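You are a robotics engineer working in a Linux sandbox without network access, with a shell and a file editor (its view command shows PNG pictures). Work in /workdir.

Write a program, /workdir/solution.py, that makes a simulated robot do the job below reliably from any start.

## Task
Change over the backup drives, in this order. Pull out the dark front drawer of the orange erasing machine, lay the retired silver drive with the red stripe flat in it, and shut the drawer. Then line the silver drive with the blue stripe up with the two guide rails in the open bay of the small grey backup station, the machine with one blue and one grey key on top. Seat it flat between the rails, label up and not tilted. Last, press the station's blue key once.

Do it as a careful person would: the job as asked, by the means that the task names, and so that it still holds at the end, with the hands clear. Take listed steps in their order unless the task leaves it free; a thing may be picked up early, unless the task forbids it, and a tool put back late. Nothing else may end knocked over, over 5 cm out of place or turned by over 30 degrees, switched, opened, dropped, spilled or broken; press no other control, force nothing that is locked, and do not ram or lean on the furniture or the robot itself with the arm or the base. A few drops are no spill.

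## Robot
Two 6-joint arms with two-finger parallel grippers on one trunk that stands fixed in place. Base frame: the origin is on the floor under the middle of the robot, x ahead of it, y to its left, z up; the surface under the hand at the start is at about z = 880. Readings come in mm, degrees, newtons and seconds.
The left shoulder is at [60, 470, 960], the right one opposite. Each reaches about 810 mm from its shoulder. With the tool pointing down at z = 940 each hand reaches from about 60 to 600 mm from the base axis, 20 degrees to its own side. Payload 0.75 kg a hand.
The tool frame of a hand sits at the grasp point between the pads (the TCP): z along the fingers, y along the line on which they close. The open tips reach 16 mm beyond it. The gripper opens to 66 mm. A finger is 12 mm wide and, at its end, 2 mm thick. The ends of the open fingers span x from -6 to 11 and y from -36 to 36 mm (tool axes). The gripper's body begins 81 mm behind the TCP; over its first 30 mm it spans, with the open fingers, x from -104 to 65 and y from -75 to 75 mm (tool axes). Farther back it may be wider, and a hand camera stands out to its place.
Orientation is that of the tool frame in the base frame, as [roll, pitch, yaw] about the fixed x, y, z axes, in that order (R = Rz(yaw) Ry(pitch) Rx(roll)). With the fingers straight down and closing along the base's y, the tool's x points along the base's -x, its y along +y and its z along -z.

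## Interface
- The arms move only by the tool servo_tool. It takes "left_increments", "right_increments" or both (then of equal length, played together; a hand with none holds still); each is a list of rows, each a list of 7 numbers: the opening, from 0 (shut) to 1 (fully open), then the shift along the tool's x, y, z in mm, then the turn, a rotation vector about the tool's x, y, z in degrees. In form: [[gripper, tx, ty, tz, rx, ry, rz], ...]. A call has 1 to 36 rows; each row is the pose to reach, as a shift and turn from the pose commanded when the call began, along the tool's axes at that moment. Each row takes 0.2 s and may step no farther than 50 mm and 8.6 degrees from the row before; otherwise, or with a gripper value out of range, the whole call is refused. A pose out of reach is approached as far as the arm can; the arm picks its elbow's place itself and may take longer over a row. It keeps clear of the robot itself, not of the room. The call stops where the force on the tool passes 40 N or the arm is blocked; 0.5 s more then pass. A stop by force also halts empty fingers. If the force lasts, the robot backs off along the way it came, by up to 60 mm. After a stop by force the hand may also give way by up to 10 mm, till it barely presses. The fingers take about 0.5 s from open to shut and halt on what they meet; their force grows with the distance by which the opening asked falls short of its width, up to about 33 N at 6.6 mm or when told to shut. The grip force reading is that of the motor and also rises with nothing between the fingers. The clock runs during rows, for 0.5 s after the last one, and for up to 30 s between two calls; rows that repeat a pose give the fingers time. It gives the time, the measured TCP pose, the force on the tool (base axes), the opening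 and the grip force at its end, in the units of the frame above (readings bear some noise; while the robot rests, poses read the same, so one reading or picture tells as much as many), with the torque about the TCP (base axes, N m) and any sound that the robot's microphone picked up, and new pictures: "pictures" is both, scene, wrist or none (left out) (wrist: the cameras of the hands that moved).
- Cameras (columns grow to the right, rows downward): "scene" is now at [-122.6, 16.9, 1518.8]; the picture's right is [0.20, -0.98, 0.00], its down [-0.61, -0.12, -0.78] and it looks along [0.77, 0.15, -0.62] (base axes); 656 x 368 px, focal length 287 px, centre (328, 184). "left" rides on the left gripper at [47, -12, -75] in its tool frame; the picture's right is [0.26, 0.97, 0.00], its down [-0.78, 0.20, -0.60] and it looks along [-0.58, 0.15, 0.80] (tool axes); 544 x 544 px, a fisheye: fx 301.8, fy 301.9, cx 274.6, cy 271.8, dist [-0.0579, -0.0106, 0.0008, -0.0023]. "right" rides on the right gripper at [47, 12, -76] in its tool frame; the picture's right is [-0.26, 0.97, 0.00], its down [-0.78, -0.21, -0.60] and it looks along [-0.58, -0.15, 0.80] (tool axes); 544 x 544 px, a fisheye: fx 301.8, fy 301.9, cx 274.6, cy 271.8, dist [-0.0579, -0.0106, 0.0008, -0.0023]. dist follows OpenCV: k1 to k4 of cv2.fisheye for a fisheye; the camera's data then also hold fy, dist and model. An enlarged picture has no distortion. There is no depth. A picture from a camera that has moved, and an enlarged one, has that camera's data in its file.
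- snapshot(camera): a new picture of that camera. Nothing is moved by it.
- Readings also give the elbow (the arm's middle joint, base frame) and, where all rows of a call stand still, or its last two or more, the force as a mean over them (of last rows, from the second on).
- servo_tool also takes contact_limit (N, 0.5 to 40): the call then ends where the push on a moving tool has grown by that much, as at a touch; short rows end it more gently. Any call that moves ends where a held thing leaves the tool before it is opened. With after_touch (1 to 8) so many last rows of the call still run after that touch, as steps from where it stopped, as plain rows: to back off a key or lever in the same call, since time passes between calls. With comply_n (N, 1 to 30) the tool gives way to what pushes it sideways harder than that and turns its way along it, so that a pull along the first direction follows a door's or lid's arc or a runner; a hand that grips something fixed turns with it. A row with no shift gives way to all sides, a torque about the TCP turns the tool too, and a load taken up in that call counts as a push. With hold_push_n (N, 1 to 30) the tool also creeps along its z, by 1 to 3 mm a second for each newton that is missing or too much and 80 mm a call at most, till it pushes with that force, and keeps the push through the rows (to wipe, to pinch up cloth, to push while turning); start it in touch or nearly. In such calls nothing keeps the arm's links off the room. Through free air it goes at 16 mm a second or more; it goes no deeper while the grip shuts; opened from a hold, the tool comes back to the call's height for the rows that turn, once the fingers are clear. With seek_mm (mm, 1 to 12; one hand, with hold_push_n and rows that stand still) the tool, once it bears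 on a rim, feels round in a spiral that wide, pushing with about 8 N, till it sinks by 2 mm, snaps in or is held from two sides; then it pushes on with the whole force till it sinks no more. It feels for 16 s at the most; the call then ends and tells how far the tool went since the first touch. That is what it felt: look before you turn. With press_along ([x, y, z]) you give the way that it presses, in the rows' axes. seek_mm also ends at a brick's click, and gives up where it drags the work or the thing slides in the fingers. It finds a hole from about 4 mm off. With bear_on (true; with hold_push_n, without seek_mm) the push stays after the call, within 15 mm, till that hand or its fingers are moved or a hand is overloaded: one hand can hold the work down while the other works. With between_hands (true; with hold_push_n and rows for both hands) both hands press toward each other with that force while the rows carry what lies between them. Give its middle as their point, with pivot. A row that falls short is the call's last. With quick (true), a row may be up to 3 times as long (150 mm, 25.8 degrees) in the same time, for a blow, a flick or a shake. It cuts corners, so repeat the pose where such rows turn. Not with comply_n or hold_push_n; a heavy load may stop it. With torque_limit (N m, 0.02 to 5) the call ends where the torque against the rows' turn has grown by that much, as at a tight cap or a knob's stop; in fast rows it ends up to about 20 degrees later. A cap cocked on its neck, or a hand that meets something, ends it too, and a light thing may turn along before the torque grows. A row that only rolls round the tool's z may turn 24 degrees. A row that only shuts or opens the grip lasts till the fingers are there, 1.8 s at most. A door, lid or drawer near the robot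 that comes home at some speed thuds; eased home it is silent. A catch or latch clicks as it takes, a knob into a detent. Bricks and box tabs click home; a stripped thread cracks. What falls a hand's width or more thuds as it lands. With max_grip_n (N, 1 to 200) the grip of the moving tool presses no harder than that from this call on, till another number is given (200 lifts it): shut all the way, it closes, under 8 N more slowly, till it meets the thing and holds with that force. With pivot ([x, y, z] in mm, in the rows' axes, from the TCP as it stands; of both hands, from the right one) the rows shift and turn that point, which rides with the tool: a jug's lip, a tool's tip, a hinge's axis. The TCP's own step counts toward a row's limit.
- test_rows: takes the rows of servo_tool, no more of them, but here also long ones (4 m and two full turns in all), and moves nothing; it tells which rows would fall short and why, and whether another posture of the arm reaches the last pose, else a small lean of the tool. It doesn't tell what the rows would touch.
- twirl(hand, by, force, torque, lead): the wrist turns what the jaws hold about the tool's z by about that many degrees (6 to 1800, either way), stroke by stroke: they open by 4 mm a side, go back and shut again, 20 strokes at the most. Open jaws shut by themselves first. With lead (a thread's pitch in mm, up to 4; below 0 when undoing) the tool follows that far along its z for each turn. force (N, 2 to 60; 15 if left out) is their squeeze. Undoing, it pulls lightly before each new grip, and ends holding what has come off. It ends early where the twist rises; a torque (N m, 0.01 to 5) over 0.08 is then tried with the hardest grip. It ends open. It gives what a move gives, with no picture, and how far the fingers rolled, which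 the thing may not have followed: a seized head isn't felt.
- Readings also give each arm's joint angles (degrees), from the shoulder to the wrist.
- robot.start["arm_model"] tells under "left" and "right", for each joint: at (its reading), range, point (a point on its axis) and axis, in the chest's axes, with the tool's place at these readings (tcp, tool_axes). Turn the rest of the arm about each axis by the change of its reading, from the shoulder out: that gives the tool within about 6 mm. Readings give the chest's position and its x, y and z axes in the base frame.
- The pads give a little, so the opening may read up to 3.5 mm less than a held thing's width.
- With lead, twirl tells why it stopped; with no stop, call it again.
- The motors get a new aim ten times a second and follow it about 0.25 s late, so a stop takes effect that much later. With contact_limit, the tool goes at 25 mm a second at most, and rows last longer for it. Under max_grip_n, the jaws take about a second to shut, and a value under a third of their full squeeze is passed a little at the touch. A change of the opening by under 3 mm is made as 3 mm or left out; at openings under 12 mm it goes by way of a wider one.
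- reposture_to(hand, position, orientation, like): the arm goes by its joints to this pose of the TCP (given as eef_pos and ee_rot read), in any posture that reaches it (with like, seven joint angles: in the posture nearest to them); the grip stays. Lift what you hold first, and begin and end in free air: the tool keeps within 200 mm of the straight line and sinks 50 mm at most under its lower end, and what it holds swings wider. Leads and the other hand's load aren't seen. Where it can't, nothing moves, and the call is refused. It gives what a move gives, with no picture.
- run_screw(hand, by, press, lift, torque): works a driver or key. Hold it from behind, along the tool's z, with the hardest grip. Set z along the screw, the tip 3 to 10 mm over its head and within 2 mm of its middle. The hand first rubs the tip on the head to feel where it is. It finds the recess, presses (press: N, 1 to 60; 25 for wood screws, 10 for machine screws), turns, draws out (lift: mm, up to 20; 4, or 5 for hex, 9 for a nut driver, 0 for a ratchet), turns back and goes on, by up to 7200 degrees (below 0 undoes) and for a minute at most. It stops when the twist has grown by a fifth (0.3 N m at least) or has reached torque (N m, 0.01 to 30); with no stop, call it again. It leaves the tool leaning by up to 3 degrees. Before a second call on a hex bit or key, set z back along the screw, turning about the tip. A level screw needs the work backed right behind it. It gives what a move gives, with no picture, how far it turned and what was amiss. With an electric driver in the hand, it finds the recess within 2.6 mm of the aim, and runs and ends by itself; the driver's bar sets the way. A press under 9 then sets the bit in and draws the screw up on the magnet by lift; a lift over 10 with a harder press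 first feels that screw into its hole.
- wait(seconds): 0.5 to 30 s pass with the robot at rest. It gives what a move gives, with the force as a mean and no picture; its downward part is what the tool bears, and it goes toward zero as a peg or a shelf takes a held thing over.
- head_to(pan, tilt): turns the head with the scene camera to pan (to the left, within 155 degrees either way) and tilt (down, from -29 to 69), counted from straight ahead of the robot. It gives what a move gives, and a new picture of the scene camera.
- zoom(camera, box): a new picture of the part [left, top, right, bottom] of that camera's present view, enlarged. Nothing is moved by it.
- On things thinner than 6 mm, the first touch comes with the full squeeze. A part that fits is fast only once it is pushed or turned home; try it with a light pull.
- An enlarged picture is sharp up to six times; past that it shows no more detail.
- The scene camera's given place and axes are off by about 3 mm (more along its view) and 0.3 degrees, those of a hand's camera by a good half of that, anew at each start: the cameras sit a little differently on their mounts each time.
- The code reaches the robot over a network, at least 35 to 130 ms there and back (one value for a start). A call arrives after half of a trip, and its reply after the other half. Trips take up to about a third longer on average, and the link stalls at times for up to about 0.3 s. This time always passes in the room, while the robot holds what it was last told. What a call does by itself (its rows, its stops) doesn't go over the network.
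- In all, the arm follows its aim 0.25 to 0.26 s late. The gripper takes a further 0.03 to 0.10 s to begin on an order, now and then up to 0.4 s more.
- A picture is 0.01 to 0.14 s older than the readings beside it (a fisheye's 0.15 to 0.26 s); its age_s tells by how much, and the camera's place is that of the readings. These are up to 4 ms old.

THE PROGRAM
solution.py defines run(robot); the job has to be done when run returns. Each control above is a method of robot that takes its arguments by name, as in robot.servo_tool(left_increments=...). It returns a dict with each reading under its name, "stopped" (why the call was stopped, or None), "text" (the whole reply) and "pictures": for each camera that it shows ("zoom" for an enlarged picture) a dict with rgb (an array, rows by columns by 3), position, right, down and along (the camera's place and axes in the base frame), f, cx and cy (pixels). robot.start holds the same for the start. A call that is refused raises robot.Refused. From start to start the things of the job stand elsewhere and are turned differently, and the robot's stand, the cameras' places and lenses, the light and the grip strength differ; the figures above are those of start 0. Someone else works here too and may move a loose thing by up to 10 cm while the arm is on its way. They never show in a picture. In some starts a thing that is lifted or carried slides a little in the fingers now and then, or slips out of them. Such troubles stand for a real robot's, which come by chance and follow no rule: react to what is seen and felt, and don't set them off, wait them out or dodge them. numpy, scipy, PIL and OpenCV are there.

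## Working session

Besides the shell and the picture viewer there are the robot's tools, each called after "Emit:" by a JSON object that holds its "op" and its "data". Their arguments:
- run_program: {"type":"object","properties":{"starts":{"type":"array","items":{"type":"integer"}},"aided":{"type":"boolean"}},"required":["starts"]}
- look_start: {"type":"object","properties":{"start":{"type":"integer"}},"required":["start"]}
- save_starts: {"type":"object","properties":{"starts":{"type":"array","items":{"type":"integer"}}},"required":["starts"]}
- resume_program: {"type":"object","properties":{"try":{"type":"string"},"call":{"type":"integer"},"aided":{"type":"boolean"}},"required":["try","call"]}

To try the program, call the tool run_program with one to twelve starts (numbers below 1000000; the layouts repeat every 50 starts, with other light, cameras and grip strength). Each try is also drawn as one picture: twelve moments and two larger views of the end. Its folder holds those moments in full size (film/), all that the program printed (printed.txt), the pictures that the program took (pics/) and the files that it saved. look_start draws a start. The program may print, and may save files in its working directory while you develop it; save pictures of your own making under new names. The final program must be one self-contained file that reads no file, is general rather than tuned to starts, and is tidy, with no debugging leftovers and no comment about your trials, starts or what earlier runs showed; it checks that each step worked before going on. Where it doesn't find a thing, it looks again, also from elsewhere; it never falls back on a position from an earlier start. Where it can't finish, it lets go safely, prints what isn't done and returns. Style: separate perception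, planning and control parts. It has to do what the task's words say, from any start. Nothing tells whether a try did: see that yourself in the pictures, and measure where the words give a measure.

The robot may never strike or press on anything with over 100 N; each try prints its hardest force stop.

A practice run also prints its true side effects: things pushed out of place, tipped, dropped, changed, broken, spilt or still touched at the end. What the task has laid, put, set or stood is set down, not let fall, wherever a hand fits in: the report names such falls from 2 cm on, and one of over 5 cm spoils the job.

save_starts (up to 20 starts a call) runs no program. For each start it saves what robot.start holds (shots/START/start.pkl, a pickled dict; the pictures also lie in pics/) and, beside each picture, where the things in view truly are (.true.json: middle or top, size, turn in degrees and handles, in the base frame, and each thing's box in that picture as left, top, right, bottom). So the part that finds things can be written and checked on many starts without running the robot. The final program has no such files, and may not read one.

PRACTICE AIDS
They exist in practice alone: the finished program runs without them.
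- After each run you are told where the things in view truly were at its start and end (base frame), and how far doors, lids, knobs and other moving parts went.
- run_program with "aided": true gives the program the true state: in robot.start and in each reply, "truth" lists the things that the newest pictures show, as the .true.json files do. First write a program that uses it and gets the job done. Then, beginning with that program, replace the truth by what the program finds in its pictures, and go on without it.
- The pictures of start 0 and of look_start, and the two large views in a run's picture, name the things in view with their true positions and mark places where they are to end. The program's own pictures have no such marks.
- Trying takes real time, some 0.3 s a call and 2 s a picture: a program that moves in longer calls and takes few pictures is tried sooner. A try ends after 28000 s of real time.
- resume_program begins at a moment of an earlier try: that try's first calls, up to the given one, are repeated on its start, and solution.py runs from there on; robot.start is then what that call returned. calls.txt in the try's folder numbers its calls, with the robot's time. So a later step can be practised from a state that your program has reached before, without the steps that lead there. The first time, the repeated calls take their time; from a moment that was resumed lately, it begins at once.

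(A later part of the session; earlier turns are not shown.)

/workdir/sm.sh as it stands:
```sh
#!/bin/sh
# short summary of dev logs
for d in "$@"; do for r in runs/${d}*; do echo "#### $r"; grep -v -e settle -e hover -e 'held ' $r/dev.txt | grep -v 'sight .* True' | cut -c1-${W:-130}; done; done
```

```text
truly, at the end (base frame, mm): degausser tray middle [506.0, -150.0, 928.0], slid to -0.0 (shut 0.0, open 145.0); weekly backup drive middle [327.0, 164.0, 885.0], turned 21.0 degrees; backup station bay top [577.0, 150.0, 920.0], turned -90.0 degrees; backup station backup key middle [665.0, 178.0, 968.0], slid to -0.0 (shut 0.0, open 2.0); voice recorder middle [305.0, 360.0, 889.0], turned -76.0 degrees; dictation cassette middle [275.0, 550.0, 884.0], turned -102.0 degrees; drive crusher lever middle [506.0, -520.0, 1241.0], turned to -0.0 degrees (shut 0.0, open 52.0); degausser erase key middle [462.0, -220.0, 1015.0], slid to -0.0 (shut 0.0, open 2.0); dictation deck erase key middle [490.0, 495.0, 928.0], slid to -0.0 (shut 0.0, open 2.0); dictation deck stop key middle [490.0, 545.0, 928.0], slid to -0.0 (shut 0.0, open 2.0); drive crusher ram middle [540.0, -520.0, 972.0], slid to 0.0 (shut 0.0, open 30.0); dictation cassette middle [305.0, 660.0, 884.0], turned -81.0 degrees; dictation deck rewind key middle [490.0, 645.0, 928.0], slid to -0.0 (shut 0.0, open 2.0); dictation deck middle [565.0, 570.0, 909.0], turned -90.0 degrees; index d drawer middle [404.0, 447.0, 742.0], slid to 0.0 (shut 0.0, open 343.0); dictation deck cassette lid middle [582.0, 620.0, 936.0], turned to -0.0 degrees (shut 0.0, open 95.0)
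truly, parts that move: degausser tray slides from 0 (shut) to 145 (open) mm: 0 at the start, 0 to 145 on the way, -0 at the end; backup station backup key slides from 0 (shut) to 2 (open) mm: -0 at the start, -0 to -0 on the way, -0 at the end; degausser erase key slides from 0 (shut) to 2 (open) mm: -0 at the start, -0 to -0 on the way, -0 at the end; backup station verify key slides from 0 (shut) to 2 (open) mm: -0 at the start, -0 to -0 on the way, -0 at the end; microfiche drawer slides from 0 (shut) to 343 (open) mm: 0 at the start, 0 to 0 on the way, 0 at the end; dictation deck erase key slides from 0 (shut) to 2 (open) mm: -0 at the start, -0 to -0 on the way, -0 at the end; drive crusher lever turns from 0 (shut) to 52 (open) degrees: -0 at the start, -0 to -0 on the way, -0 at the end; dictation deck stop key slides from 0 (shut) to 2 (open) mm: -0 at the start, -0 to -0 on the way, -0 at the end
Not done: seat the blue drive in the bay; press the blue key.

start 56: the program ran to its end; ended at 303 s after 217 calls; force stops 0; side effects: none; picture: runs/017_start56/film.png
truly, at the start (base frame, mm): degausser tray middle [506.0, -150.0, 928.0], slid to 0.0 (shut 0.0, open 145.0); retired drive middle [320.0, 4.0, 885.0], turned -11.0 degrees; weekly backup drive middle [278.0, 154.0, 885.0], turned 36.0 degrees; backup station bay top [577.0, 150.0, 920.0], turned -90.0 degrees; backup station backup key middle [665.0, 178.0, 968.0], slid to -0.0 (shut 0.0, open 2.0); drive crusher lever middle [506.0, -520.0, 1241.0], turned to -0.0 degrees (shut 0.0, open 52.0); voice recorder middle [305.0, 360.0, 889.0], turned -76.0 degrees; drive crusher ram middle [540.0, -520.0, 972.0], slid to 0.0 (shut 0.0, open 30.0); backup station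 middle [595.0, 150.0, 922.0], turned -90.0 degrees; microfiche drawer middle [392.0, 70.0, 740.0], slid to 0.0 (shut 0.0, open 343.0); degausser erase key middle [462.0, -220.0, 1015.0], slid to -0.0 (shut 0.0, open 2.0); backup station verify key middle [665.0, 122.0, 968.0], slid to -0.0 (shut 0.0, open 2.0)
truly, at the end (base frame, mm): degausser tray middle [506.0, -150.0, 928.0], slid to -0.0 (shut 0.0, open 145.0); weekly backup drive middle [578.0, 148.0, 925.0], turned 90.0 degrees; backup station bay top [577.0, 150.0, 920.0], turned -90.0 degrees; backup station backup key middle [665.0, 178.0, 968.0], slid to -0.0 (shut 0.0, open 2.0); voice recorder middle [305.0, 360.0, 889.0], turned -76.0 degrees; dictation cassette middle [275.0, 550.0, 884.0], turned -102.0 degrees; drive crusher lever middle [506.0, -520.0, 1241.0], turned to -0.0 degrees (shut 0.0, open 52.0); degausser erase key middle [462.0, -220.0, 1015.0], slid to -0.0 (shut 0.0, open 2.0); dictation deck erase key middle [490.0, 495.0, 928.0], slid to -0.0 (shut 0.0, open 2.0); dictation deck stop key middle [490.0, 545.0, 928.0], slid to -0.0 (shut 0.0, open 2.0); drive crusher ram middle [540.0, -520.0, 972.0], slid to 0.0 (shut 0.0, open 30.0); dictation cassette middle [305.0, 660.0, 884.0], turned -81.0 degrees; dictation deck rewind key middle [490.0, 645.0, 928.0], slid to -0.0 (shut 0.0, open 2.0); dictation deck middle [565.0, 570.0, 909.0], turned -90.0 degrees; index d drawer middle [404.0, 447.0, 742.0], slid to 0.0 (shut 0.0, open 343.0); dictation deck cassette lid middle [582.0, 620.0, 936.0], turned to -0.0 degrees (shut 0.0, open 95.0)
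truly, parts that move: degausser tray slides from 0 (shut) to 145 (open) mm: 0 at the start, 0 to 145 on the way, -0 at the end; backup station backup key slides from 0 (shut) to 2 (open) mm: -0 at the start, -0 to 1.9 on the way, -0 at the end; drive crusher lever turns from 0 (shut) to 52 (open) degrees: -0 at the start, -0 to -0 on the way, -0 at the end; drive crusher ram slides from 0 (shut) to 30 (open) mm: 0 at the start, 0 to 0 on the way, 0 at the end; microfiche drawer slides from 0 (shut) to 343 (open) mm: 0 at the start, 0 to 0 on the way, 0 at the end; degausser erase key slides from 0 (shut) to 2 (open) mm: -0 at the start, -0 to -0 on the way, -0 at the end; backup station verify key slides from 0 (shut) to 2 (open) mm: -0 at the start, -0 to -0 on the way, -0 at the end; dictation deck erase key slides from 0 (shut) to 2 (open) mm: -0 at the start, -0 to -0 on the way, -0 at the end
Done.

start 59: the program ran to its end; ended at 358 s after 247 calls; force stops 1, the hardest at 40 N; side effects: none; picture: runs/017_start59/film.png
truly, at the start (base frame, mm): degausser tray middle [506.0, -150.0, 928.0], slid to 0.0 (shut 0.0, open 145.0); retired drive middle [309.0, 24.0, 885.0], turned 179.0 degrees; weekly backup drive middle [321.0, 144.0, 885.0], turned -115.0 degrees; backup station bay top [577.0, 150.0, 920.0], turned -90.0 degrees; backup station backup key middle [665.0, 178.0, 968.0], slid to -0.0 (shut 0.0, open 2.0); drive crusher lever middle [506.0, -520.0, 1241.0], turned to -0.0 degrees (shut 0.0, open 52.0); drive crusher ram middle [540.0, -520.0, 972.0], slid to 0.0 (shut 0.0, open 30.0); voice recorder middle [305.0, 360.0, 889.0], turned -76.0 degrees; degausser erase key middle [462.0, -220.0, 1015.0], slid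 to -0.0 (shut 0.0, open 2.0); backup station middle [595.0, 150.0, 922.0], turned -90.0 degrees; microfiche drawer middle [392.0, 70.0, 740.0], slid to 0.0 (shut 0.0, open 343.0); backup station verify key middle [665.0, 122.0, 968.0], slid to -0.0 (shut 0.0, open 2.0); degausser middle [595.0, -150.0, 965.0], turned -90.0 degrees
truly, at the end (base frame, mm): degausser tray middle [506.0, -150.0, 928.0], slid to -0.0 (shut 0.0, open 145.0); retired drive middle [539.0, -149.0, 924.0], turned 90.0 degrees; weekly backup drive middle [577.0, 148.0, 925.0], turned 90.0 degrees; backup station bay top [577.0, 150.0, 920.0], turned -90.0 degrees; backup station backup key middle [665.0, 178.0, 968.0], slid to -0.0 (shut 0.0, open 2.0); voice recorder middle [305.0, 360.0, 889.0], turned -76.0 degrees; dictation cassette middle [275.0, 550.0, 884.0], turned -102.0 degrees; drive crusher lever middle [506.0, -520.0, 1241.0], turned to -0.0 degrees (shut 0.0, open 52.0); degausser erase key middle [462.0, -220.0, 1015.0], slid to -0.0 (shut 0.0, open 2.0); dictation deck erase key middle [490.0, 495.0, 928.0], slid to -0.0 (shut 0.0, open 2.0); dictation deck stop key middle [490.0, 545.0, 928.0], slid to -0.0 (shut 0.0, open 2.0); drive crusher ram middle [540.0, -520.0, 972.0], slid to 0.0 (shut 0.0, open 30.0); dictation cassette middle [305.0, 660.0, 884.0], turned -81.0 degrees; dictation deck rewind key middle [490.0, 645.0, 928.0], slid to -0.0 (shut 0.0, open 2.0); dictation deck middle [565.0, 570.0, 909.0], turned -90.0 degrees; index d drawer middle [404.0, 447.0, 742.0], slid to 0.0 (shut 0.0, open 343.0)
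truly, parts that move: degausser tray slides from 0 (shut) to 145 (open) mm: 0 at the start, 0 to 145 on the way, -0 at the end; backup station backup key slides from 0 (shut) to 2 (open) mm: -0 at the start, -0 to 2 on the way, -0 at the end; drive crusher lever turns from 0 (shut) to 52 (open) degrees: -0 at the start, -0 to -0 on the way, -0 at the end; drive crusher ram slides from 0 (shut) to 30 (open) mm: 0 at the start, 0 to 0 on the way, 0 at the end; degausser erase key slides from 0 (shut) to 2 (open) mm: -0 at the start, -0 to -0 on the way, -0 at the end; microfiche drawer slides from 0 (shut) to 343 (open) mm: 0 at the start, 0 to 0 on the way, 0 at the end; backup station verify key slides from 0 (shut) to 2 (open) mm: -0 at the start, -0 to -0 on the way, -0 at the end; dictation deck erase key slides from 0 (shut) to 2 (open) mm: -0 at the start, -0 to -0 on the way, -0 at the end
Setback: the right arm was stopped: stopped in row 2 (right hand): the force on the tool passed its limit at 40 N (the readings are from after the stop); the commanded pose is now the measured one
Done.

start 60: the program ran to its end; ended at 294 s after 209 calls; force stops 0; side effects: none; picture: runs/017_start60/film.png
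truly, at the start (base frame, mm): degausser tray middle [506.0, -150.0, 928.0], slid to 0.0 (shut 0.0, open 145.0); retired drive middle [305.0, 12.0, 885.0], turned -33.0 degrees; weekly backup drive middle [319.0, 162.0, 885.0], turned 90.0 degrees; backup station bay top [577.0, 150.0, 920.0], turned -90.0 degrees; backup station backup key middle [665.0, 178.0, 968.0], slid to -0.0 (shut 0.0, open 2.0); drive crusher lever middle [506.0, -520.0, 1241.0], turned to -0.0 degrees (shut 0.0, open 52.0); drive crusher ram middle [540.0, -520.0, 972.0], slid to 0.0 (shut 0.0, open 30.0); voice recorder middle [305.0, 360.0, 889.0], turned -76.0 degrees; degausser erase key middle [462.0, -220.0, 1015.0], slid to -0.0 (shut 0.0, open 2.0); microfiche drawer middle [392.0, 71.0, 740.0], slid to 0.0 (shut 0.0, open 343.0); backup station middle [595.0, 150.0, 922.0], turned -90.0 degrees; backup station verify key middle [665.0, 122.0, 968.0], slid to -0.0 (shut 0.0, open 2.0); degausser middle [595.0, -150.0, 965.0], turned -90.0 degrees
truly, at the end (base frame, mm): degausser tray middle [506.0, -150.0, 928.0], slid to -0.0 (shut 0.0, open 145.0); retired drive middle [568.0, -149.0, 924.0], turned -89.0 degrees; weekly backup drive middle [577.0, 149.0, 925.0], turned 90.0 degrees; backup station bay top [577.0, 150.0, 920.0], turned -90.0 degrees; backup station backup key middle [665.0, 178.0, 968.0], slid to -0.0 (shut 0.0, open 2.0); voice recorder middle [305.0, 360.0, 889.0], turned -76.0 degrees; dictation cassette middle [275.0, 550.0, 884.0], turned -102.0 degrees; drive crusher lever middle [506.0, -520.0, 1241.0], turned to -0.0 degrees (shut 0.0, open 52.0); degausser erase key middle [462.0, -220.0, 1015.0], slid to -0.0 (shut 0.0, open 2.0); dictation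 deck erase key middle [490.0, 495.0, 928.0], slid to -0.0 (shut 0.0, open 2.0); dictation deck stop key middle [490.0, 545.0, 928.0], slid to -0.0 (shut 0.0, open 2.0); drive crusher ram middle [540.0, -520.0, 972.0], slid to 0.0 (shut 0.0, open 30.0); dictation cassette middle [305.0, 660.0, 884.0], turned -81.0 degrees; dictation deck rewind key middle [490.0, 645.0, 928.0], slid to -0.0 (shut 0.0, open 2.0); dictation deck middle [565.0, 570.0, 909.0], turned -90.0 degrees; index d drawer middle [404.0, 447.0, 742.0], slid to 0.0 (shut 0.0, open 343.0)
truly, parts that move: degausser tray slides from 0 (shut) to 145 (open) mm: 0 at the start, 0 to 145 on the way, -0 at the end; backup station backup key slides from 0 (shut) to 2 (open) mm: -0 at the start, -0 to 2 on the way, -0 at the end; drive crusher lever turns from 0 (shut) to 52 (open) degrees: -0 at the start, -0 to -0 on the way, -0 at the end; drive crusher ram slides from 0 (shut) to 30 (open) mm: 0 at the start, 0 to 0 on the way, 0 at the end; degausser erase key slides from 0 (shut) to 2 (open) mm: -0 at the start, -0 to -0 on the way, -0 at the end; microfiche drawer slides from 0 (shut) to 343 (open) mm: 0 at the start, 0 to 0 on the way, 0 at the end; backup station verify key slides from 0 (shut) to 2 (open) mm: -0 at the start, -0 to -0 on the way, -0 at the end; dictation deck erase key slides from 0 (shut) to 2 (open) mm: -0 at the start, -0 to -0 on the way, -0 at the end
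Done.

start 61: the program ran to its end; ended at 297 s after 214 calls; force stops 0; side effects: none; picture: runs/017_start61/film.png
truly, at the start (base frame, mm): degausser tray middle [506.0, -100.0, 928.0], slid to 0.0 (shut 0.0, open 145.0); retired drive middle [291.0, 86.0, 885.0], turned -98.0 degrees; weekly backup drive middle [301.0, 212.0, 885.0], turned 114.0 degrees; backup station bay top [577.0, 200.0, 920.0], turned -90.0 degrees; backup station backup key middle [665.0, 228.0, 968.0], slid to -0.0 (shut 0.0, open 2.0); drive crusher lever middle [506.0, -470.0, 1241.0], turned to -0.0 degrees (shut 0.0, open 52.0); drive crusher ram middle [540.0, -470.0, 972.0], slid to 0.0 (shut 0.0, open 30.0); voice recorder middle [305.0, 410.0, 889.0], turned -76.0 degrees; backup station middle [595.0, 200.0, 922.0], turned -90.0 degrees; backup station verify key middle [665.0, 172.0, 968.0], slid to -0.0 (shut 0.0, open 2.0); degausser erase key middle [462.0, -170.0, 1015.0], slid to -0.0 (shut 0.0, open 2.0); microfiche drawer middle [392.0, 120.0, 740.0], slid to 0.0 (shut 0.0, open 343.0)
truly, at the end (base frame, mm): degausser tray middle [506.0, -100.0, 928.0], slid to -0.0 (shut 0.0, open 145.0); weekly backup drive middle [577.0, 198.0, 925.0], turned 90.0 degrees; backup station bay top [577.0, 200.0, 920.0], turned -90.0 degrees; backup station backup key middle [665.0, 228.0, 968.0], slid to -0.0 (shut 0.0, open 2.0); voice recorder middle [305.0, 410.0, 889.0], turned -76.0 degrees; drive crusher lever middle [506.0, -470.0, 1241.0], turned to -0.0 degrees (shut 0.0, open 52.0); dictation cassette middle [275.0, 600.0, 884.0], turned -102.0 degrees; drive crusher ram middle [540.0, -470.0, 972.0], slid to 0.0 (shut 0.0, open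 30.0); dictation deck erase key middle [490.0, 545.0, 928.0], slid to -0.0 (shut 0.0, open 2.0); degausser erase key middle [462.0, -170.0, 1015.0], slid to -0.0 (shut 0.0, open 2.0); dictation deck play key middle [490.0, 645.0, 928.0], slid to -0.0 (shut 0.0, open 2.0); dictation cassette middle [305.0, 710.0, 884.0], turned -81.0 degrees; dictation deck rewind key middle [490.0, 695.0, 928.0], slid to -0.0 (shut 0.0, open 2.0); index d drawer middle [404.0, 497.0, 742.0], slid to 0.0 (shut 0.0, open 343.0); dictation deck middle [565.0, 620.0, 909.0], turned -90.0 degrees; recorder charger middle [601.0, 400.0, 900.0], turned -90.0 degrees
truly, parts that move: degausser tray slides from 0 (shut) to 145 (open) mm: 0 at the start, 0 to 145 on the way, -0 at the end; backup station backup key slides from 0 (shut) to 2 (open) mm: -0 at the start, -0 to 2 on the way, -0 at the end; drive crusher lever turns from 0 (shut) to 52 (open) degrees: -0 at the start, -0 to -0 on the way, -0 at the end; drive crusher ram slides from 0 (shut) to 30 (open) mm: 0 at the start, 0 to 0 on the way, 0 at the end; backup station verify key slides from 0 (shut) to 2 (open) mm: -0 at the start, -0 to -0 on the way, -0 at the end; degausser erase key slides from 0 (shut) to 2 (open) mm: -0 at the start, -0 to -0 on the way, -0 at the end; microfiche drawer slides from 0 (shut) to 343 (open) mm: 0 at the start, 0 to 0 on the way, 0 at the end; dictation deck erase key slides from 0 (shut) to 2 (open) mm: -0 at the start, -0 to -0 on the way, -0 at the end
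Done.

start 62: the program ran to its end; ended at 327 s after 240 calls; force stops 0; side effects: none; picture: runs/017_start62/film.png
truly, at the start (base frame, mm): degausser tray middle [506.0, -100.0, 928.0], slid to 0.0 (shut 0.0, open 145.0); retired drive middle [334.0, 83.0, 885.0], turned -32.0 degrees; weekly backup drive middle [305.0, 216.0, 885.0], turned 132.0 degrees; backup station bay top [577.0, 200.0, 920.0], turned -90.0 degrees; backup station backup key middle [665.0, 228.0, 968.0], slid to -0.0 (shut 0.0, open 2.0); drive crusher lever middle [506.0, -470.0, 1241.0], turned to -0.0 degrees (shut 0.0, open 52.0); drive crusher ram middle [540.0, -470.0, 972.0], slid to 0.0 (shut 0.0, open 30.0); voice recorder middle [305.0, 410.0, 889.0], turned -76.0 degrees; backup station middle [595.0, 200.0, 922.0], turned -90.0 degrees; backup station verify key middle [665.0, 172.0, 968.0], slid to -0.0 (shut 0.0, open 2.0); microfiche drawer middle [392.0, 121.0, 740.0], slid to 0.0 (shut 0.0, open 343.0); degausser erase key middle [462.0, -170.0, 1015.0], slid to -0.0 (shut 0.0, open 2.0)
truly, at the end (base frame, mm): degausser tray middle [506.0, -100.0, 928.0], slid to -0.0 (shut 0.0, open 145.0); weekly backup drive middle [578.0, 198.0, 925.0], turned 90.0 degrees; backup station bay top [577.0, 200.0, 920.0], turned -90.0 degrees; backup station backup key middle [665.0, 228.0, 968.0], slid to -0.0 (shut 0.0, open 2.0); voice recorder middle [305.0, 410.0, 889.0], turned -76.0 degrees; drive crusher lever middle [506.0, -470.0, 1241.0], turned to -0.0 degrees (shut 0.0, open 52.0); dictation cassette middle [275.0, 600.0, 884.0], turned -102.0 degrees; drive crusher ram middle [540.0, -470.0, 972.0], slid to 0.0 (shut 0.0, open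 30.0); dictation deck erase key middle [490.0, 545.0, 928.0], slid to -0.0 (shut 0.0, open 2.0); degausser erase key middle [462.0, -170.0, 1015.0], slid to -0.0 (shut 0.0, open 2.0); dictation deck play key middle [490.0, 645.0, 928.0], slid to -0.0 (shut 0.0, open 2.0); dictation cassette middle [305.0, 710.0, 884.0], turned -81.0 degrees; index d drawer middle [404.0, 497.0, 742.0], slid to 0.0 (shut 0.0, open 343.0); dictation deck middle [565.0, 620.0, 909.0], turned -90.0 degrees; recorder charger middle [601.0, 400.0, 900.0], turned -90.0 degrees; dictation deck cassette lid middle [582.0, 670.0, 936.0], turned to -0.0 degrees (shut 0.0, open 95.0)
truly, parts that move: degausser tray slides from 0 (shut) to 145 (open) mm: 0 at the start, 0 to 145 on the way, -0 at the end; backup station backup key slides from 0 (shut) to 2 (open) mm: -0 at the start, -0 to 2 on the way, -0 at the end; drive crusher lever turns from 0 (shut) to 52 (open) degrees: -0 at the start, -0 to -0 on the way, -0 at the end; drive crusher ram slides from 0 (shut) to 30 (open) mm: 0 at the start, 0 to 0 on the way, 0 at the end; backup station verify key slides from 0 (shut) to 2 (open) mm: -0 at the start, -0 to -0 on the way, -0 at the end; microfiche drawer slides from 0 (shut) to 343 (open) mm: 0 at the start, 0 to 0 on the way, 0 at the end; degausser erase key slides from 0 (shut) to 2 (open) mm: -0 at the start, -0 to -0 on the way, -0 at the end; dictation deck erase key slides from 0 (shut) to 2 (open) mm: -0 at the start, -0 to -0 on the way, -0 at the end
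Done.

start 64: the program ran to its end; ended at 319 s after 222 calls; force stops 0; side effects: none; picture: runs/017_start64/film.png
truly, at the start (base frame, mm): degausser tray middle [506.0, -100.0, 928.0], slid to 0.0 (shut 0.0, open 145.0); retired drive middle [333.0, 50.0, 885.0], turned -158.0 degrees; weekly backup drive middle [286.0, 219.0, 885.0], turned 23.0 degrees; backup station bay top [577.0, 200.0, 920.0], turned -90.0 degrees; backup station backup key middle [665.0, 228.0, 968.0], slid to -0.0 (shut 0.0, open 2.0); drive crusher lever middle [506.0, -470.0, 1241.0], turned to -0.0 degrees (shut 0.0, open 52.0); voice recorder middle [305.0, 410.0, 889.0], turned -76.0 degrees; drive crusher ram middle [540.0, -470.0, 972.0], slid to 0.0 (shut 0.0, open 30.0); backup station middle [595.0, 200.0, 922.0], turned -90.0 degrees; microfiche drawer middle [392.0, 120.0, 740.0], slid to 0.0 (shut 0.0, open 343.0); backup station verify key middle [665.0, 172.0, 968.0], slid to -0.0 (shut 0.0, open 2.0); degausser erase key middle [462.0, -170.0, 1015.0], slid to -0.0 (shut 0.0, open 2.0); dictation deck erase key middle [490.0, 545.0, 928.0], slid to -0.0 (shut 0.0, open 2.0)
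truly, at the end (base frame, mm): degausser tray middle [506.0, -100.0, 928.0], slid to -0.0 (shut 0.0, open 145.0); weekly backup drive middle [573.0, 198.0, 925.0], turned 90.0 degrees; backup station bay top [577.0, 200.0, 920.0], turned -90.0 degrees; backup station backup key middle [665.0, 228.0, 968.0], slid to -0.0 (shut 0.0, open 2.0); voice recorder middle [305.0, 410.0, 889.0], turned -76.0 degrees; drive crusher lever middle [506.0, -470.0, 1241.0], turned to -0.0 degrees (shut 0.0, open 52.0); dictation cassette middle [275.0, 600.0, 884.0], turned -102.0 degrees; drive crusher ram middle [540.0, -470.0, 972.0], slid to 0.0 (shut 0.0, open 30.0); dictation deck erase key middle [490.0, 545.0, 928.0], slid to -0.0 (shut 0.0, open 2.0); degausser erase key middle [462.0, -170.0, 1015.0], slid to -0.0 (shut 0.0, open 2.0); dictation deck play key middle [490.0, 645.0, 928.0], slid to -0.0 (shut 0.0, open 2.0); dictation cassette middle [305.0, 710.0, 884.0], turned -81.0 degrees; index d drawer middle [404.0, 497.0, 742.0], slid to 0.0 (shut 0.0, open 343.0); dictation deck middle [565.0, 620.0, 909.0], turned -90.0 degrees; recorder charger middle [601.0, 400.0, 900.0], turned -90.0 degrees
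truly, parts that move: degausser tray slides from 0 (shut) to 145 (open) mm: 0 at the start, 0 to 145 on the way, -0 at the end; backup station backup key slides from 0 (shut) to 2 (open) mm: -0 at the start, -0 to 2 on the way, -0 at the end; drive crusher lever turns from 0 (shut) to 52 (open) degrees: -0 at the start, -0 to -0 on the way, -0 at the end; drive crusher ram slides from 0 (shut) to 30 (open) mm: 0 at the start, 0 to 0 on the way, 0 at the end; microfiche drawer slides from 0 (shut) to 343 (open) mm: 0 at the start, 0 to 0 on the way, 0 at the end; backup station verify key slides from 0 (shut) to 2 (open) mm: -0 at the start, -0 to -0 on the way, -0 at the end; degausser erase key slides from 0 (shut) to 2 (open) mm: -0 at the start, -0 to -0 on the way, -0 at the end; dictation deck erase key slides from 0 (shut) to 2 (open) mm: -0 at the start, -0 to -0 on the way, -0 at the end
Setback: the blue key has clicked, but the station shows no sign of it
Setback: the blue key has clicked, but the station shows no sign of it
Setback: the blue key has clicked, but the station shows no sign of it
Not done: press the blue key.

start 67: the program ran to its end; ended at 304 s after 220 calls; force stops 0; side effects: none; picture: runs/017_start67/film.png
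truly, at the start (base frame, mm): degausser tray middle [506.0, -50.0, 928.0], slid to 0.0 (shut 0.0, open 145.0); retired drive middle [294.0, 135.0, 885.0], turned -119.0 degrees; weekly backup drive middle [333.0, 265.0, 885.0], turned -38.0 degrees; backup station bay top [577.0, 250.0, 920.0], turned -90.0 degrees; backup station backup key middle [665.0, 278.0, 968.0], slid to -0.0 (shut 0.0, open 2.0); drive crusher lever middle [506.0, -420.0, 1241.0], turned to -0.0 degrees (shut 0.0, open 52.0); voice recorder middle [305.0, 460.0, 889.0], turned -76.0 degrees; drive crusher ram middle [540.0, -420.0, 972.0], slid to 0.0 (shut 0.0, open 30.0); degausser power switch middle [459.0, 51.0, 938.0], slid to 0.0 (shut 0.0, open 12.0); backup station middle [595.0, 250.0, 922.0], turned -90.0 degrees; backup station verify key middle [665.0, 222.0, 968.0], slid to -0.0 (shut 0.0, open 2.0); microfiche drawer middle [392.0, 170.0, 740.0], slid to 0.0 (shut 0.0, open 343.0); degausser erase key middle [462.0, -120.0, 1015.0], slid to -0.0 (shut 0.0, open 2.0); dictation deck erase key middle [490.0, 595.0, 928.0], slid to -0.0 (shut 0.0, open 2.0); recorder charger middle [601.0, 450.0, 900.0], turned -90.0 degrees; dictation cassette middle [275.0, 650.0, 884.0], turned -102.0 degrees
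truly, at the end (base frame, mm): degausser tray middle [506.0, -50.0, 928.0], slid to -0.0 (shut 0.0, open 145.0); weekly backup drive middle [578.0, 248.0, 925.0], turned 90.0 degrees; backup station bay top [577.0, 250.0, 920.0], turned -90.0 degrees; backup station backup key middle [665.0, 278.0, 968.0], slid to -0.0 (shut 0.0, open 2.0); voice recorder middle [305.0, 460.0, 889.0], turned -76.0 degrees; drive crusher lever middle [506.0, -420.0, 1241.0], turned to -0.0 degrees (shut 0.0, open 52.0); drive crusher ram middle [540.0, -420.0, 972.0], slid to 0.0 (shut 0.0, open 30.0); dictation cassette middle [275.0, 650.0, 884.0], turned -102.0 degrees; dictation deck stop key middle [490.0, 645.0, 928.0], slid to -0.0 (shut 0.0, open 2.0); degausser erase key middle [462.0, -120.0, 1015.0], slid to -0.0 (shut 0.0, open 2.0); dictation cassette middle [305.0, 760.0, 884.0], turned -81.0 degrees; index d drawer middle [404.0, 547.0, 742.0], slid to 0.0 (shut 0.0, open 343.0); recorder charger middle [601.0, 450.0, 900.0], turned -90.0 degrees; backup station middle [595.0, 250.0, 922.0], turned -90.0 degrees; dictation deck middle [565.0, 670.0, 909.0], turned -90.0 degrees
truly, parts that move: degausser tray slides from 0 (shut) to 145 (open) mm: 0 at the start, 0 to 145 on the way, -0 at the end; backup station backup key slides from 0 (shut) to 2 (open) mm: -0 at the start, -0 to 2 on the way, -0 at the end; drive crusher lever turns from 0 (shut) to 52 (open) degrees: -0 at the start, -0 to -0 on the way, -0 at the end; drive crusher ram slides from 0 (shut) to 30 (open) mm: 0 at the start, 0 to 0 on the way, 0 at the end; degausser power switch slides from 0 (shut) to 12 (open) mm: 0 at the start, 0 to 0 on the way, 0 at the end; backup station verify key slides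 from 0 (shut) to 2 (open) mm: -0 at the start, -0 to -0 on the way, -0 at the end; microfiche drawer slides from 0 (shut) to 343 (open) mm: 0 at the start, 0 to 0 on the way, 0 at the end; degausser erase key slides from 0 (shut) to 2 (open) mm: -0 at the start, -0 to -0 on the way, -0 at the end
Done.

start 69: the program ran to its end; ended at 472 s after 334 calls; force stops 0; side effects: none; picture: runs/017_start69/film.png
truly, at the start (base frame, mm): degausser tray middle [506.0, -150.0, 928.0], slid to 0.0 (shut 0.0, open 145.0); retired drive middle [326.0, 31.0, 885.0], turned -65.0 degrees; weekly backup drive middle [306.0, 159.0, 885.0], turned -33.0 degrees; backup station bay top [577.0, 150.0, 920.0], turned -90.0 degrees; backup station backup key middle [665.0, 178.0, 968.0], slid to -0.0 (shut 0.0, open 2.0); drive crusher lever middle [506.0, -520.0, 1241.0], turned to -0.0 degrees (shut 0.0, open 52.0); drive crusher ram middle [540.0, -520.0, 972.0], slid to 0.0 (shut 0.0, open 30.0); voice recorder middle [305.0, 360.0, 889.0], turned -76.0 degrees; degausser erase key middle [462.0, -220.0, 1015.0], slid to -0.0 (shut 0.0, open 2.0); backup station middle [595.0, 150.0, 922.0], turned -90.0 degrees; microfiche drawer middle [392.0, 70.0, 740.0], slid to 0.0 (shut 0.0, open 343.0); backup station verify key middle [665.0, 122.0, 968.0], slid to -0.0 (shut 0.0, open 2.0); degausser middle [595.0, -150.0, 965.0], turned -90.0 degrees
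truly, at the end (base frame, mm): degausser tray middle [506.0, -150.0, 928.0], slid to -0.0 (shut 0.0, open 145.0); weekly backup drive middle [578.0, 148.0, 925.0], turned 90.0 degrees; backup station bay top [577.0, 150.0, 920.0], turned -90.0 degrees; backup station backup key middle [665.0, 178.0, 968.0], slid to -0.0 (shut 0.0, open 2.0); voice recorder middle [305.0, 360.0, 889.0], turned -76.0 degrees; dictation cassette middle [275.0, 550.0, 884.0], turned -102.0 degrees; drive crusher lever middle [506.0, -520.0, 1241.0], turned to -0.0 degrees (shut 0.0, open 52.0); degausser erase key middle [462.0, -220.0, 1015.0], slid to -0.0 (shut 0.0, open 2.0); dictation deck erase key middle [490.0, 495.0, 928.0], slid to -0.0 (shut 0.0, open 2.0); dictation deck stop key middle [490.0, 545.0, 928.0], slid to -0.0 (shut 0.0, open 2.0); drive crusher ram middle [540.0, -520.0, 972.0], slid to 0.0 (shut 0.0, open 30.0); dictation cassette middle [305.0, 660.0, 884.0], turned -81.0 degrees; dictation deck rewind key middle [490.0, 645.0, 928.0], slid to -0.0 (shut 0.0, open 2.0); dictation deck middle [565.0, 570.0, 909.0], turned -90.0 degrees; index d drawer middle [404.0, 447.0, 742.0], slid to 0.0 (shut 0.0, open 343.0); dictation deck cassette lid middle [582.0, 620.0, 936.0], turned to -0.0 degrees (shut 0.0, open 95.0)
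truly, parts that move: degausser tray slides from 0 (shut) to 145 (open) mm: 0 at the start, 0 to 145 on the way, -0 at the end; backup station backup key slides from 0 (shut) to 2 (open) mm: -0 at the start, -0 to 2 on the way, -0 at the end; drive crusher lever turns from 0 (shut) to 52 (open) degrees: -0 at the start, -0 to -0 on the way, -0 at the end; drive crusher ram slides from 0 (shut) to 30 (open) mm: 0 at the start, 0 to 0 on the way, 0 at the end; degausser erase key slides from 0 (shut) to 2 (open) mm: -0 at the start, -0 to -0 on the way, -0 at the end; microfiche drawer slides from 0 (shut) to 343 (open) mm: 0 at the start, 0 to 0 on the way, 0 at the end; backup station verify key slides from 0 (shut) to 2 (open) mm: -0 at the start, -0 to -0 on the way, -0 at the end; dictation deck erase key slides from 0 (shut) to 2 (open) mm: -0 at the start, -0 to -0 on the way, -0 at the end
Setback: the left arm was stopped: stopped in row 10 (left hand): the held thing left the tool; the commanded pose is now the measured one
Done.
```

```bash
cd /workdir && echo "--- 8" && head -14 runs/017_start8/dev.txt | cut -c1-190 && echo "--- 55" && grep -v -e settle -e 'held ' runs/017_start55/dev.txt | sed -n '22,52p' | cut -c1-190
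```

```text
--- 8
[ 10] survey True setback -4.1 [245.1   0.  880. ] yaw -0.1 tilt 0.0 [ 508.8 -147.5  880. ] yaw -0.1 tilt 0.0 [619.1 151.5 920. ] yaw -0.1 tilt 0.0
[ 11] knob_travel 2.0 q 0.92 0.83 0.0
[ 11] drawer_gap 0.425896723065307 q 0.60 0.60 0.0
[ 13] drive red [342.7  10.1 889.5] yaw 101.5 tilt 0.0 q 1.00 1.00 true [349.0, 8.0, 885.0] 102 0 inset 97.6
[ 13] touch ('left', 'swing', array([379.3,  11.2, 902.7]), array([-31.7,  30.3,   0. ]), 86)
[ 14]    | left hand out of reach, approached as far as the arm can: row 19 (row 19: joint 6 at its end (1 is at the shoulder); short by 14.0 mm and 5.0 degrees)
[ 15] sight left True q 1.00 0.31 err [-5.4  6.6  3.5  1.4  1.1 -1. ] left [-0.4  0.6  0.7  0.   0.  -0.1]
[ 16]    | left hand out of reach, approached as far as the arm can: row 1 (row 1: joint 6 at its end (1 is at the shoulder); short by 17.0 mm and 5.0 degrees)
[ 17]    | left hand out of reach, approached as far as the arm can: row 1 (row 1: joint 6 at its end (1 is at the shoulder); short by 18.0 mm and 5.0 degrees)
[ 18]    | left hand out of reach, approached as far as the arm can: row 1 (row 1: joint 6 at its end (1 is at the shoulder); short by 18.0 mm and 4.0 degrees)
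[ 19]    | left hand out of reach, approached as far as the arm can: row 1 (row 1: joint 6 at its end (1 is at the shoulder); short by 9.0 mm and 3.0 degrees)
[ 20]    | left hand out of reach, approached as far as the arm can: row 1 (row 1: joint 6 at its end (1 is at the shoulder); short by 7.0 mm and 2.0 degrees)
[ 21]    | left hand out of reach, approached as far as the arm can: row 1 (row 1: joint 6 at its end (1 is at the shoulder); short by 6.0 mm and 2.0 degrees)
[ 21] hover miss [-73.1 133.7  98.9   0.8  -0.3 -44.7] lead [ 488.5 -884.  -597.1] F [3.3, -5.6, 3.9]
--- 55
[ 52] drive red [218.1 -43.8 889.5] yaw -176.1 tilt 0.0 q 1.00 1.00 true [224.0, -46.0, 885.0] -176 0 inset 22.9
[ 52] == pull_drawer
[ 54] sight right True q 0.95 0.62 err [-10.3  -2.1  -3.1   0.3   2.4   0.1] left [-3.3 -0.8  0.4 -0.1  0.5  0. ]
[ 64] home [ 0.5 -3.  -2.3 -0.7 -0.5 -0.8] F [18.3, 14.8, -0.3]
[ 69] knob_travel 142.0 q 0.95 0.62 145.0
[ 71] drive red [218.1 -43.8 889.5] yaw -176.1 tilt 0.0 q 1.00 1.00 true [224.0, -46.0, 885.0] -176 0 inset 22.9
[ 73] sight right True q 0.98 0.86 err [-7.5 -3.1 -2.  -0.5  2.2 -0.1] left [-1.6  0.9  0.9  0.   0.2 -0.3]
[ 82] picked 9.2
[ 85] == lay_in_tray
[101] knob_travel 142.0 q 0.90 0.90 145.0
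[103] drive red [ 420.6 -147.2  926.1] yaw -179.5 tilt 0.1 q 1.00 1.00 true [425.0, -150.0, 924.0] -180 0 [-38.9  -0.8  46.1] yaw -179.9 tilt 0.1
[104] knob_travel 141.0 q 1.00 1.00 145.0
[104] == push_drawer
[117] home [-0.3  4.6 -3.3  0.2  0.4  0.2] F [-16.8, -9.4, 2.0]
[121] knob_travel 0.0 q 1.00 1.00 -0.0
[121] drawer_gap 0.14127818595437702 q 0.61 0.61 -0.0
[123] drive blue [315.1 163.8 889.5] yaw -137.7 tilt 0.0 q 1.00 1.00 true [323.0, 162.0, 885.0] -138 0 inset 121.1
[123] touch ('left', 'swing', array([295.4, 194.7, 902.7]), array([-11.4, -37.8,   0. ]), 77)
[125] sight left True q 1.00 0.98 err [-5.5  5.6 -0.5  1.6  0.5  2.8] left [-1.  -0.1  0.   0.  -0.2  0.1]
[128] hover miss [ 0.3 -1.2 13.6 -0.9 -0.2 -0.1] lead [ 0.8 -0.2  6.4] F [6.3, -9.2, 2.0]
[135] drive blue [319.1 165.7 889.5] yaw -68.3 tilt 0.0 q 0.93 0.93 true [327.0, 164.0, 885.0] -69 0 inset 125.0
[135] touch ('left', 'swing', array([280.2, 158.1, 902.7]), array([ 33.4, -26.9,  -0. ]), 77)
[136]    | left hand out of reach, approached as far as the arm can: row 20 (row 20: joint 6 at its end (1 is at the shoulder); short by 13.0 mm and 8.0 degrees)
[137] sight left True q 1.00 0.86 err [-5.5  6.   0.6  1.8  0.9  2.8] left [-0.4  0.3  0.6  0.1  0.1  0.1]
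[138]    | left hand out of reach, approached as far as the arm can: row 1 (row 1: joint 6 at its end (1 is at the shoulder); short by 17.0 mm and 7.0 degrees)
[139]    | left hand out of reach, approached as far as the arm can: row 1 (row 1: joint 6 at its end (1 is at the shoulder); short by 17.0 mm and 7.0 degrees)
[140]    | left hand out of reach, approached as far as the arm can: row 1 (row 1: joint 6 at its end (1 is at the shoulder); short by 17.0 mm and 7.0 degrees)
[141]    | left hand out of reach, approached as far as the arm can: row 1 (row 1: joint 6 at its end (1 is at the shoulder); short by 9.0 mm and 4.0 degrees)
[142]    | left hand out of reach, approached as far as the arm can: row 1 (row 1: joint 6 at its end (1 is at the shoulder); short by 9.0 mm and 4.0 degrees)
[143]    | left hand out of reach, approached as far as the arm can: row 1 (row 1: joint 6 at its end (1 is at the shoulder); short by 10.0 mm and 4.0 degrees)
[143] hover miss [ 14.3  84.2 105.9  -1.4   3.9 -46.1] lead [ -43.3 -569.2 -602.9] F [1.2, -1.6, 5.8]
```

```bash
cd /workdir && echo "--- 64" && tail -22 runs/017_start64/dev.txt | cut -c1-190; echo "--- 69"; W=150 sh sm.sh 017_start69 | tail -42
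```

```text
--- 64
[175] held blue q 0.54 0.54 change [ 0.8  0.1 -0.9 -0.2 -0.1  0. ] nose [-3.9  3.5  5.8] [ 0.2 15.1  0.5] true [521.0, 202.0, 947.0] 0 15
[176]    settle [467.5 188.2 958.7] miss [-0.   0.8 -0.  -0.1 -0.   0.2] lead [ 1.  -3.5  8.2] F [-4.2, 5.1, 2.6]
[178]    settle [467.5 188.2 955.2] miss [ 0.2 -0.8 -0.3 -0.1 -0.  -0.1] lead [ 0.7 -2.4  6.6] F [-2.3, 4.4, 3.8]
[186] drive blue [514.2 196.  925.2] yaw 0.2 tilt 0.2 q 0.88 0.88 true [516.0, 198.0, 925.0] 0 0 [-54.6  -0.5   5.2] yaw 0.2 tilt 0.2
[186] touch ('left', 'drag', array([528.5, 196.2, 941.7]), array([62.6,  0.6, -0. ]), 0)
[188] sight left True q 0.99 0.99 err [-3.2 -7.2 -2.5  0.6 -2.  -1.1] left [-0.9  4.2 -2.2  0.4 -0.6  0.3]
[191] hover miss [ 0.3  0.2  9.  -0.1 -0.1 -0.2] lead [0.9 0.6 1.1] F [2.2, -1.3, 5.3]
[198] drive blue [570.8 196.  925.3] yaw 0.0 tilt 0.2 q 1.00 1.00 true [573.0, 198.0, 925.0] 0 0 [ 2.  -0.6  5.3] yaw 0.0 tilt 0.2
[198] == press_key
[201] sight left True q 0.61 0.45 err [-10.6  -9.5   4.6   0.5  -1.8  -2. ] left [-4.8  3.4  1.1  0.3 -0.4 -0. ]
[204]    settle [ 647.2  228.6 1005.6] miss [ 0.8  0.1 -0.5  0.2  0.1  0.1] lead [0.9 1.7 4.9] F [2.8, -1.5, 6.0]
[214]    | heard: click
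[214] press True [ 1.5 -0.1  0.9 -0.5 -0.8  0.1] F [2.6, -1.5, 8.2]
[219] == press_key
[220] lamp False display 1.00
[220] SETBACK the blue key has clicked, but the station shows no sign of it
[220] == press_key
[221] lamp False display 1.00
[221] SETBACK the blue key has clicked, but the station shows no sign of it
[221] == press_key
[222] lamp False display 1.00
[222] SETBACK the blue key has clicked, but the station shows no sign of it
--- 69
[ 91] drive red [216.1  21.  889.5] yaw -177.6 tilt 0.0 q 1.00 1.00 true [227.0, 24.0, 885.0] -178 0 inset 25.6
[ 91] touch ('left', 'drag', array([231. ,  21.3, 906. ]), array([-6.6, -2.2,  0. ]), 0)
[102] knob_travel 0.0 q 1.00 0.94 0.0
[102] drawer_gap 0.42852041242690575 q 0.59 0.59 0.0
[104] drive red [214.9  21.3 889.5] yaw -177.3 tilt 0.0 q 1.00 1.00 true [226.0, 24.0, 885.0] -177 0 inset 24.4
[104] == pull_drawer
[117] home [ 1.  -3.3 -1.3 -0.4 -0.9  0.3] F [21.4, 12.7, -2.3]
[122] knob_travel 141.0 q 0.92 0.66 145.0
[124] drive red [214.9  21.3 889.5] yaw -177.3 tilt 0.0 q 1.00 1.00 true [226.0, 24.0, 885.0] -177 0 inset 24.4
[135] picked 8.9
[138] == lay_in_tray
[155] knob_travel 141.0 q 0.92 0.92 145.0
[157] drive red [ 415.7 -156.4  925.7] yaw -179.9 tilt 0.1 q 1.00 1.00 true [425.0, -153.0, 924.0] -180 0 [-38.6  -4.2  45.7] yaw -179.9 tilt 0.1
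[158] knob_travel 141.0 q 1.00 1.00 145.0
[158] == push_drawer
[172] home [ 5.5  5.2 -1.4 -0.3  0.5  0.3] F [-20.3, -10.1, 2.1]
[176] knob_travel 0.0 q 1.00 1.00 -0.0
[176] drawer_gap 0.4452645354970741 q 0.58 0.58 -0.0
[178] drive blue [294.9 156.  889.5] yaw -123.5 tilt 0.0 q 0.99 0.99 true [306.0, 159.0, 885.0] -123 0 inset 104.4
[178] touch ('left', 'swing', array([268.2, 181.1, 902.7]), array([ -3.3, -35.7,   0. ]), 70)
[190] drive blue [296.8 155.3 889.5] yaw -63.2 tilt 0.0 q 0.97 0.97 true [308.0, 158.0, 885.0] -63 0 inset 106.3
[190] touch ('left', 'swing', array([258.8, 144.3, 902.7]), array([ 32.4, -23.4,  -0. ]), 71)
[202] drive blue [292.9 157.6 889.5] yaw -3.6 tilt 0.0 q 0.86 0.86 true [304.0, 161.0, 885.0] -4 0 inset 102.4
[202] touch ('left', 'drag', array([307.7, 157.8, 906. ]), array([-83.4,  -0.7,   0. ]), 0)
[214] drive blue [214.4 161.2 889.5] yaw -2.7 tilt 0.0 q 0.85 0.85 true [225.0, 164.0, 885.0] -3 0 inset 23.9
[226] picked 9.1
[229] == lay_in_bay
[235] drive blue [408.2 149.6 889.5] yaw 0.8 tilt 0.0 q 0.83 0.83 true [420.0, 153.0, 885.0] 1 0 inset 217.7
[235] touch ('left', 'drag', array([423.1, 149.8, 906. ]), array([-198.7,    2.3,    0. ]), 0)
[247] drive blue [216.4 156.7 889.5] yaw 2.2 tilt 0.0 q 0.83 0.83 true [227.0, 160.0, 885.0] 2 0 inset 25.9
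[247] touch ('left', 'drag', array([231.2, 156.9, 906. ]), array([-6.9,  0.3,  0. ]), 0)
[259] drive blue [212.5 159.1 889.5] yaw 3.3 tilt 0.0 q 0.82 0.82 true [223.0, 162.0, 885.0] 3 0 inset 22.0
[271] picked 9.1
[274] == lay_in_bay
[300] drive blue [501.5 146.9 926.7] yaw 0.7 tilt 0.6 q 0.85 0.85 true [511.0, 149.0, 925.0] 1 0 [-60.7  -0.1   6.7] yaw 0.7 tilt 0.6
[300] touch ('left', 'drag', array([518.4, 149.4, 942.5]), array([68.7, -0. , -0. ]), 0)
[312] drive blue [568.7 145.7 926.3] yaw 0.1 tilt 0.6 q 0.86 0.86 true [578.0, 148.0, 925.0] 0 0 [ 6.5 -1.2  6.3] yaw 0.2 tilt 0.6
[312] == press_key
[328]    | heard: click
[328] press True [ 1.5 -0.3 -0.5 -0.  -0.9  0.9] F [4.1, -3.1, 8.8]
[333] == press_key
[334] lamp True display 0.19
```

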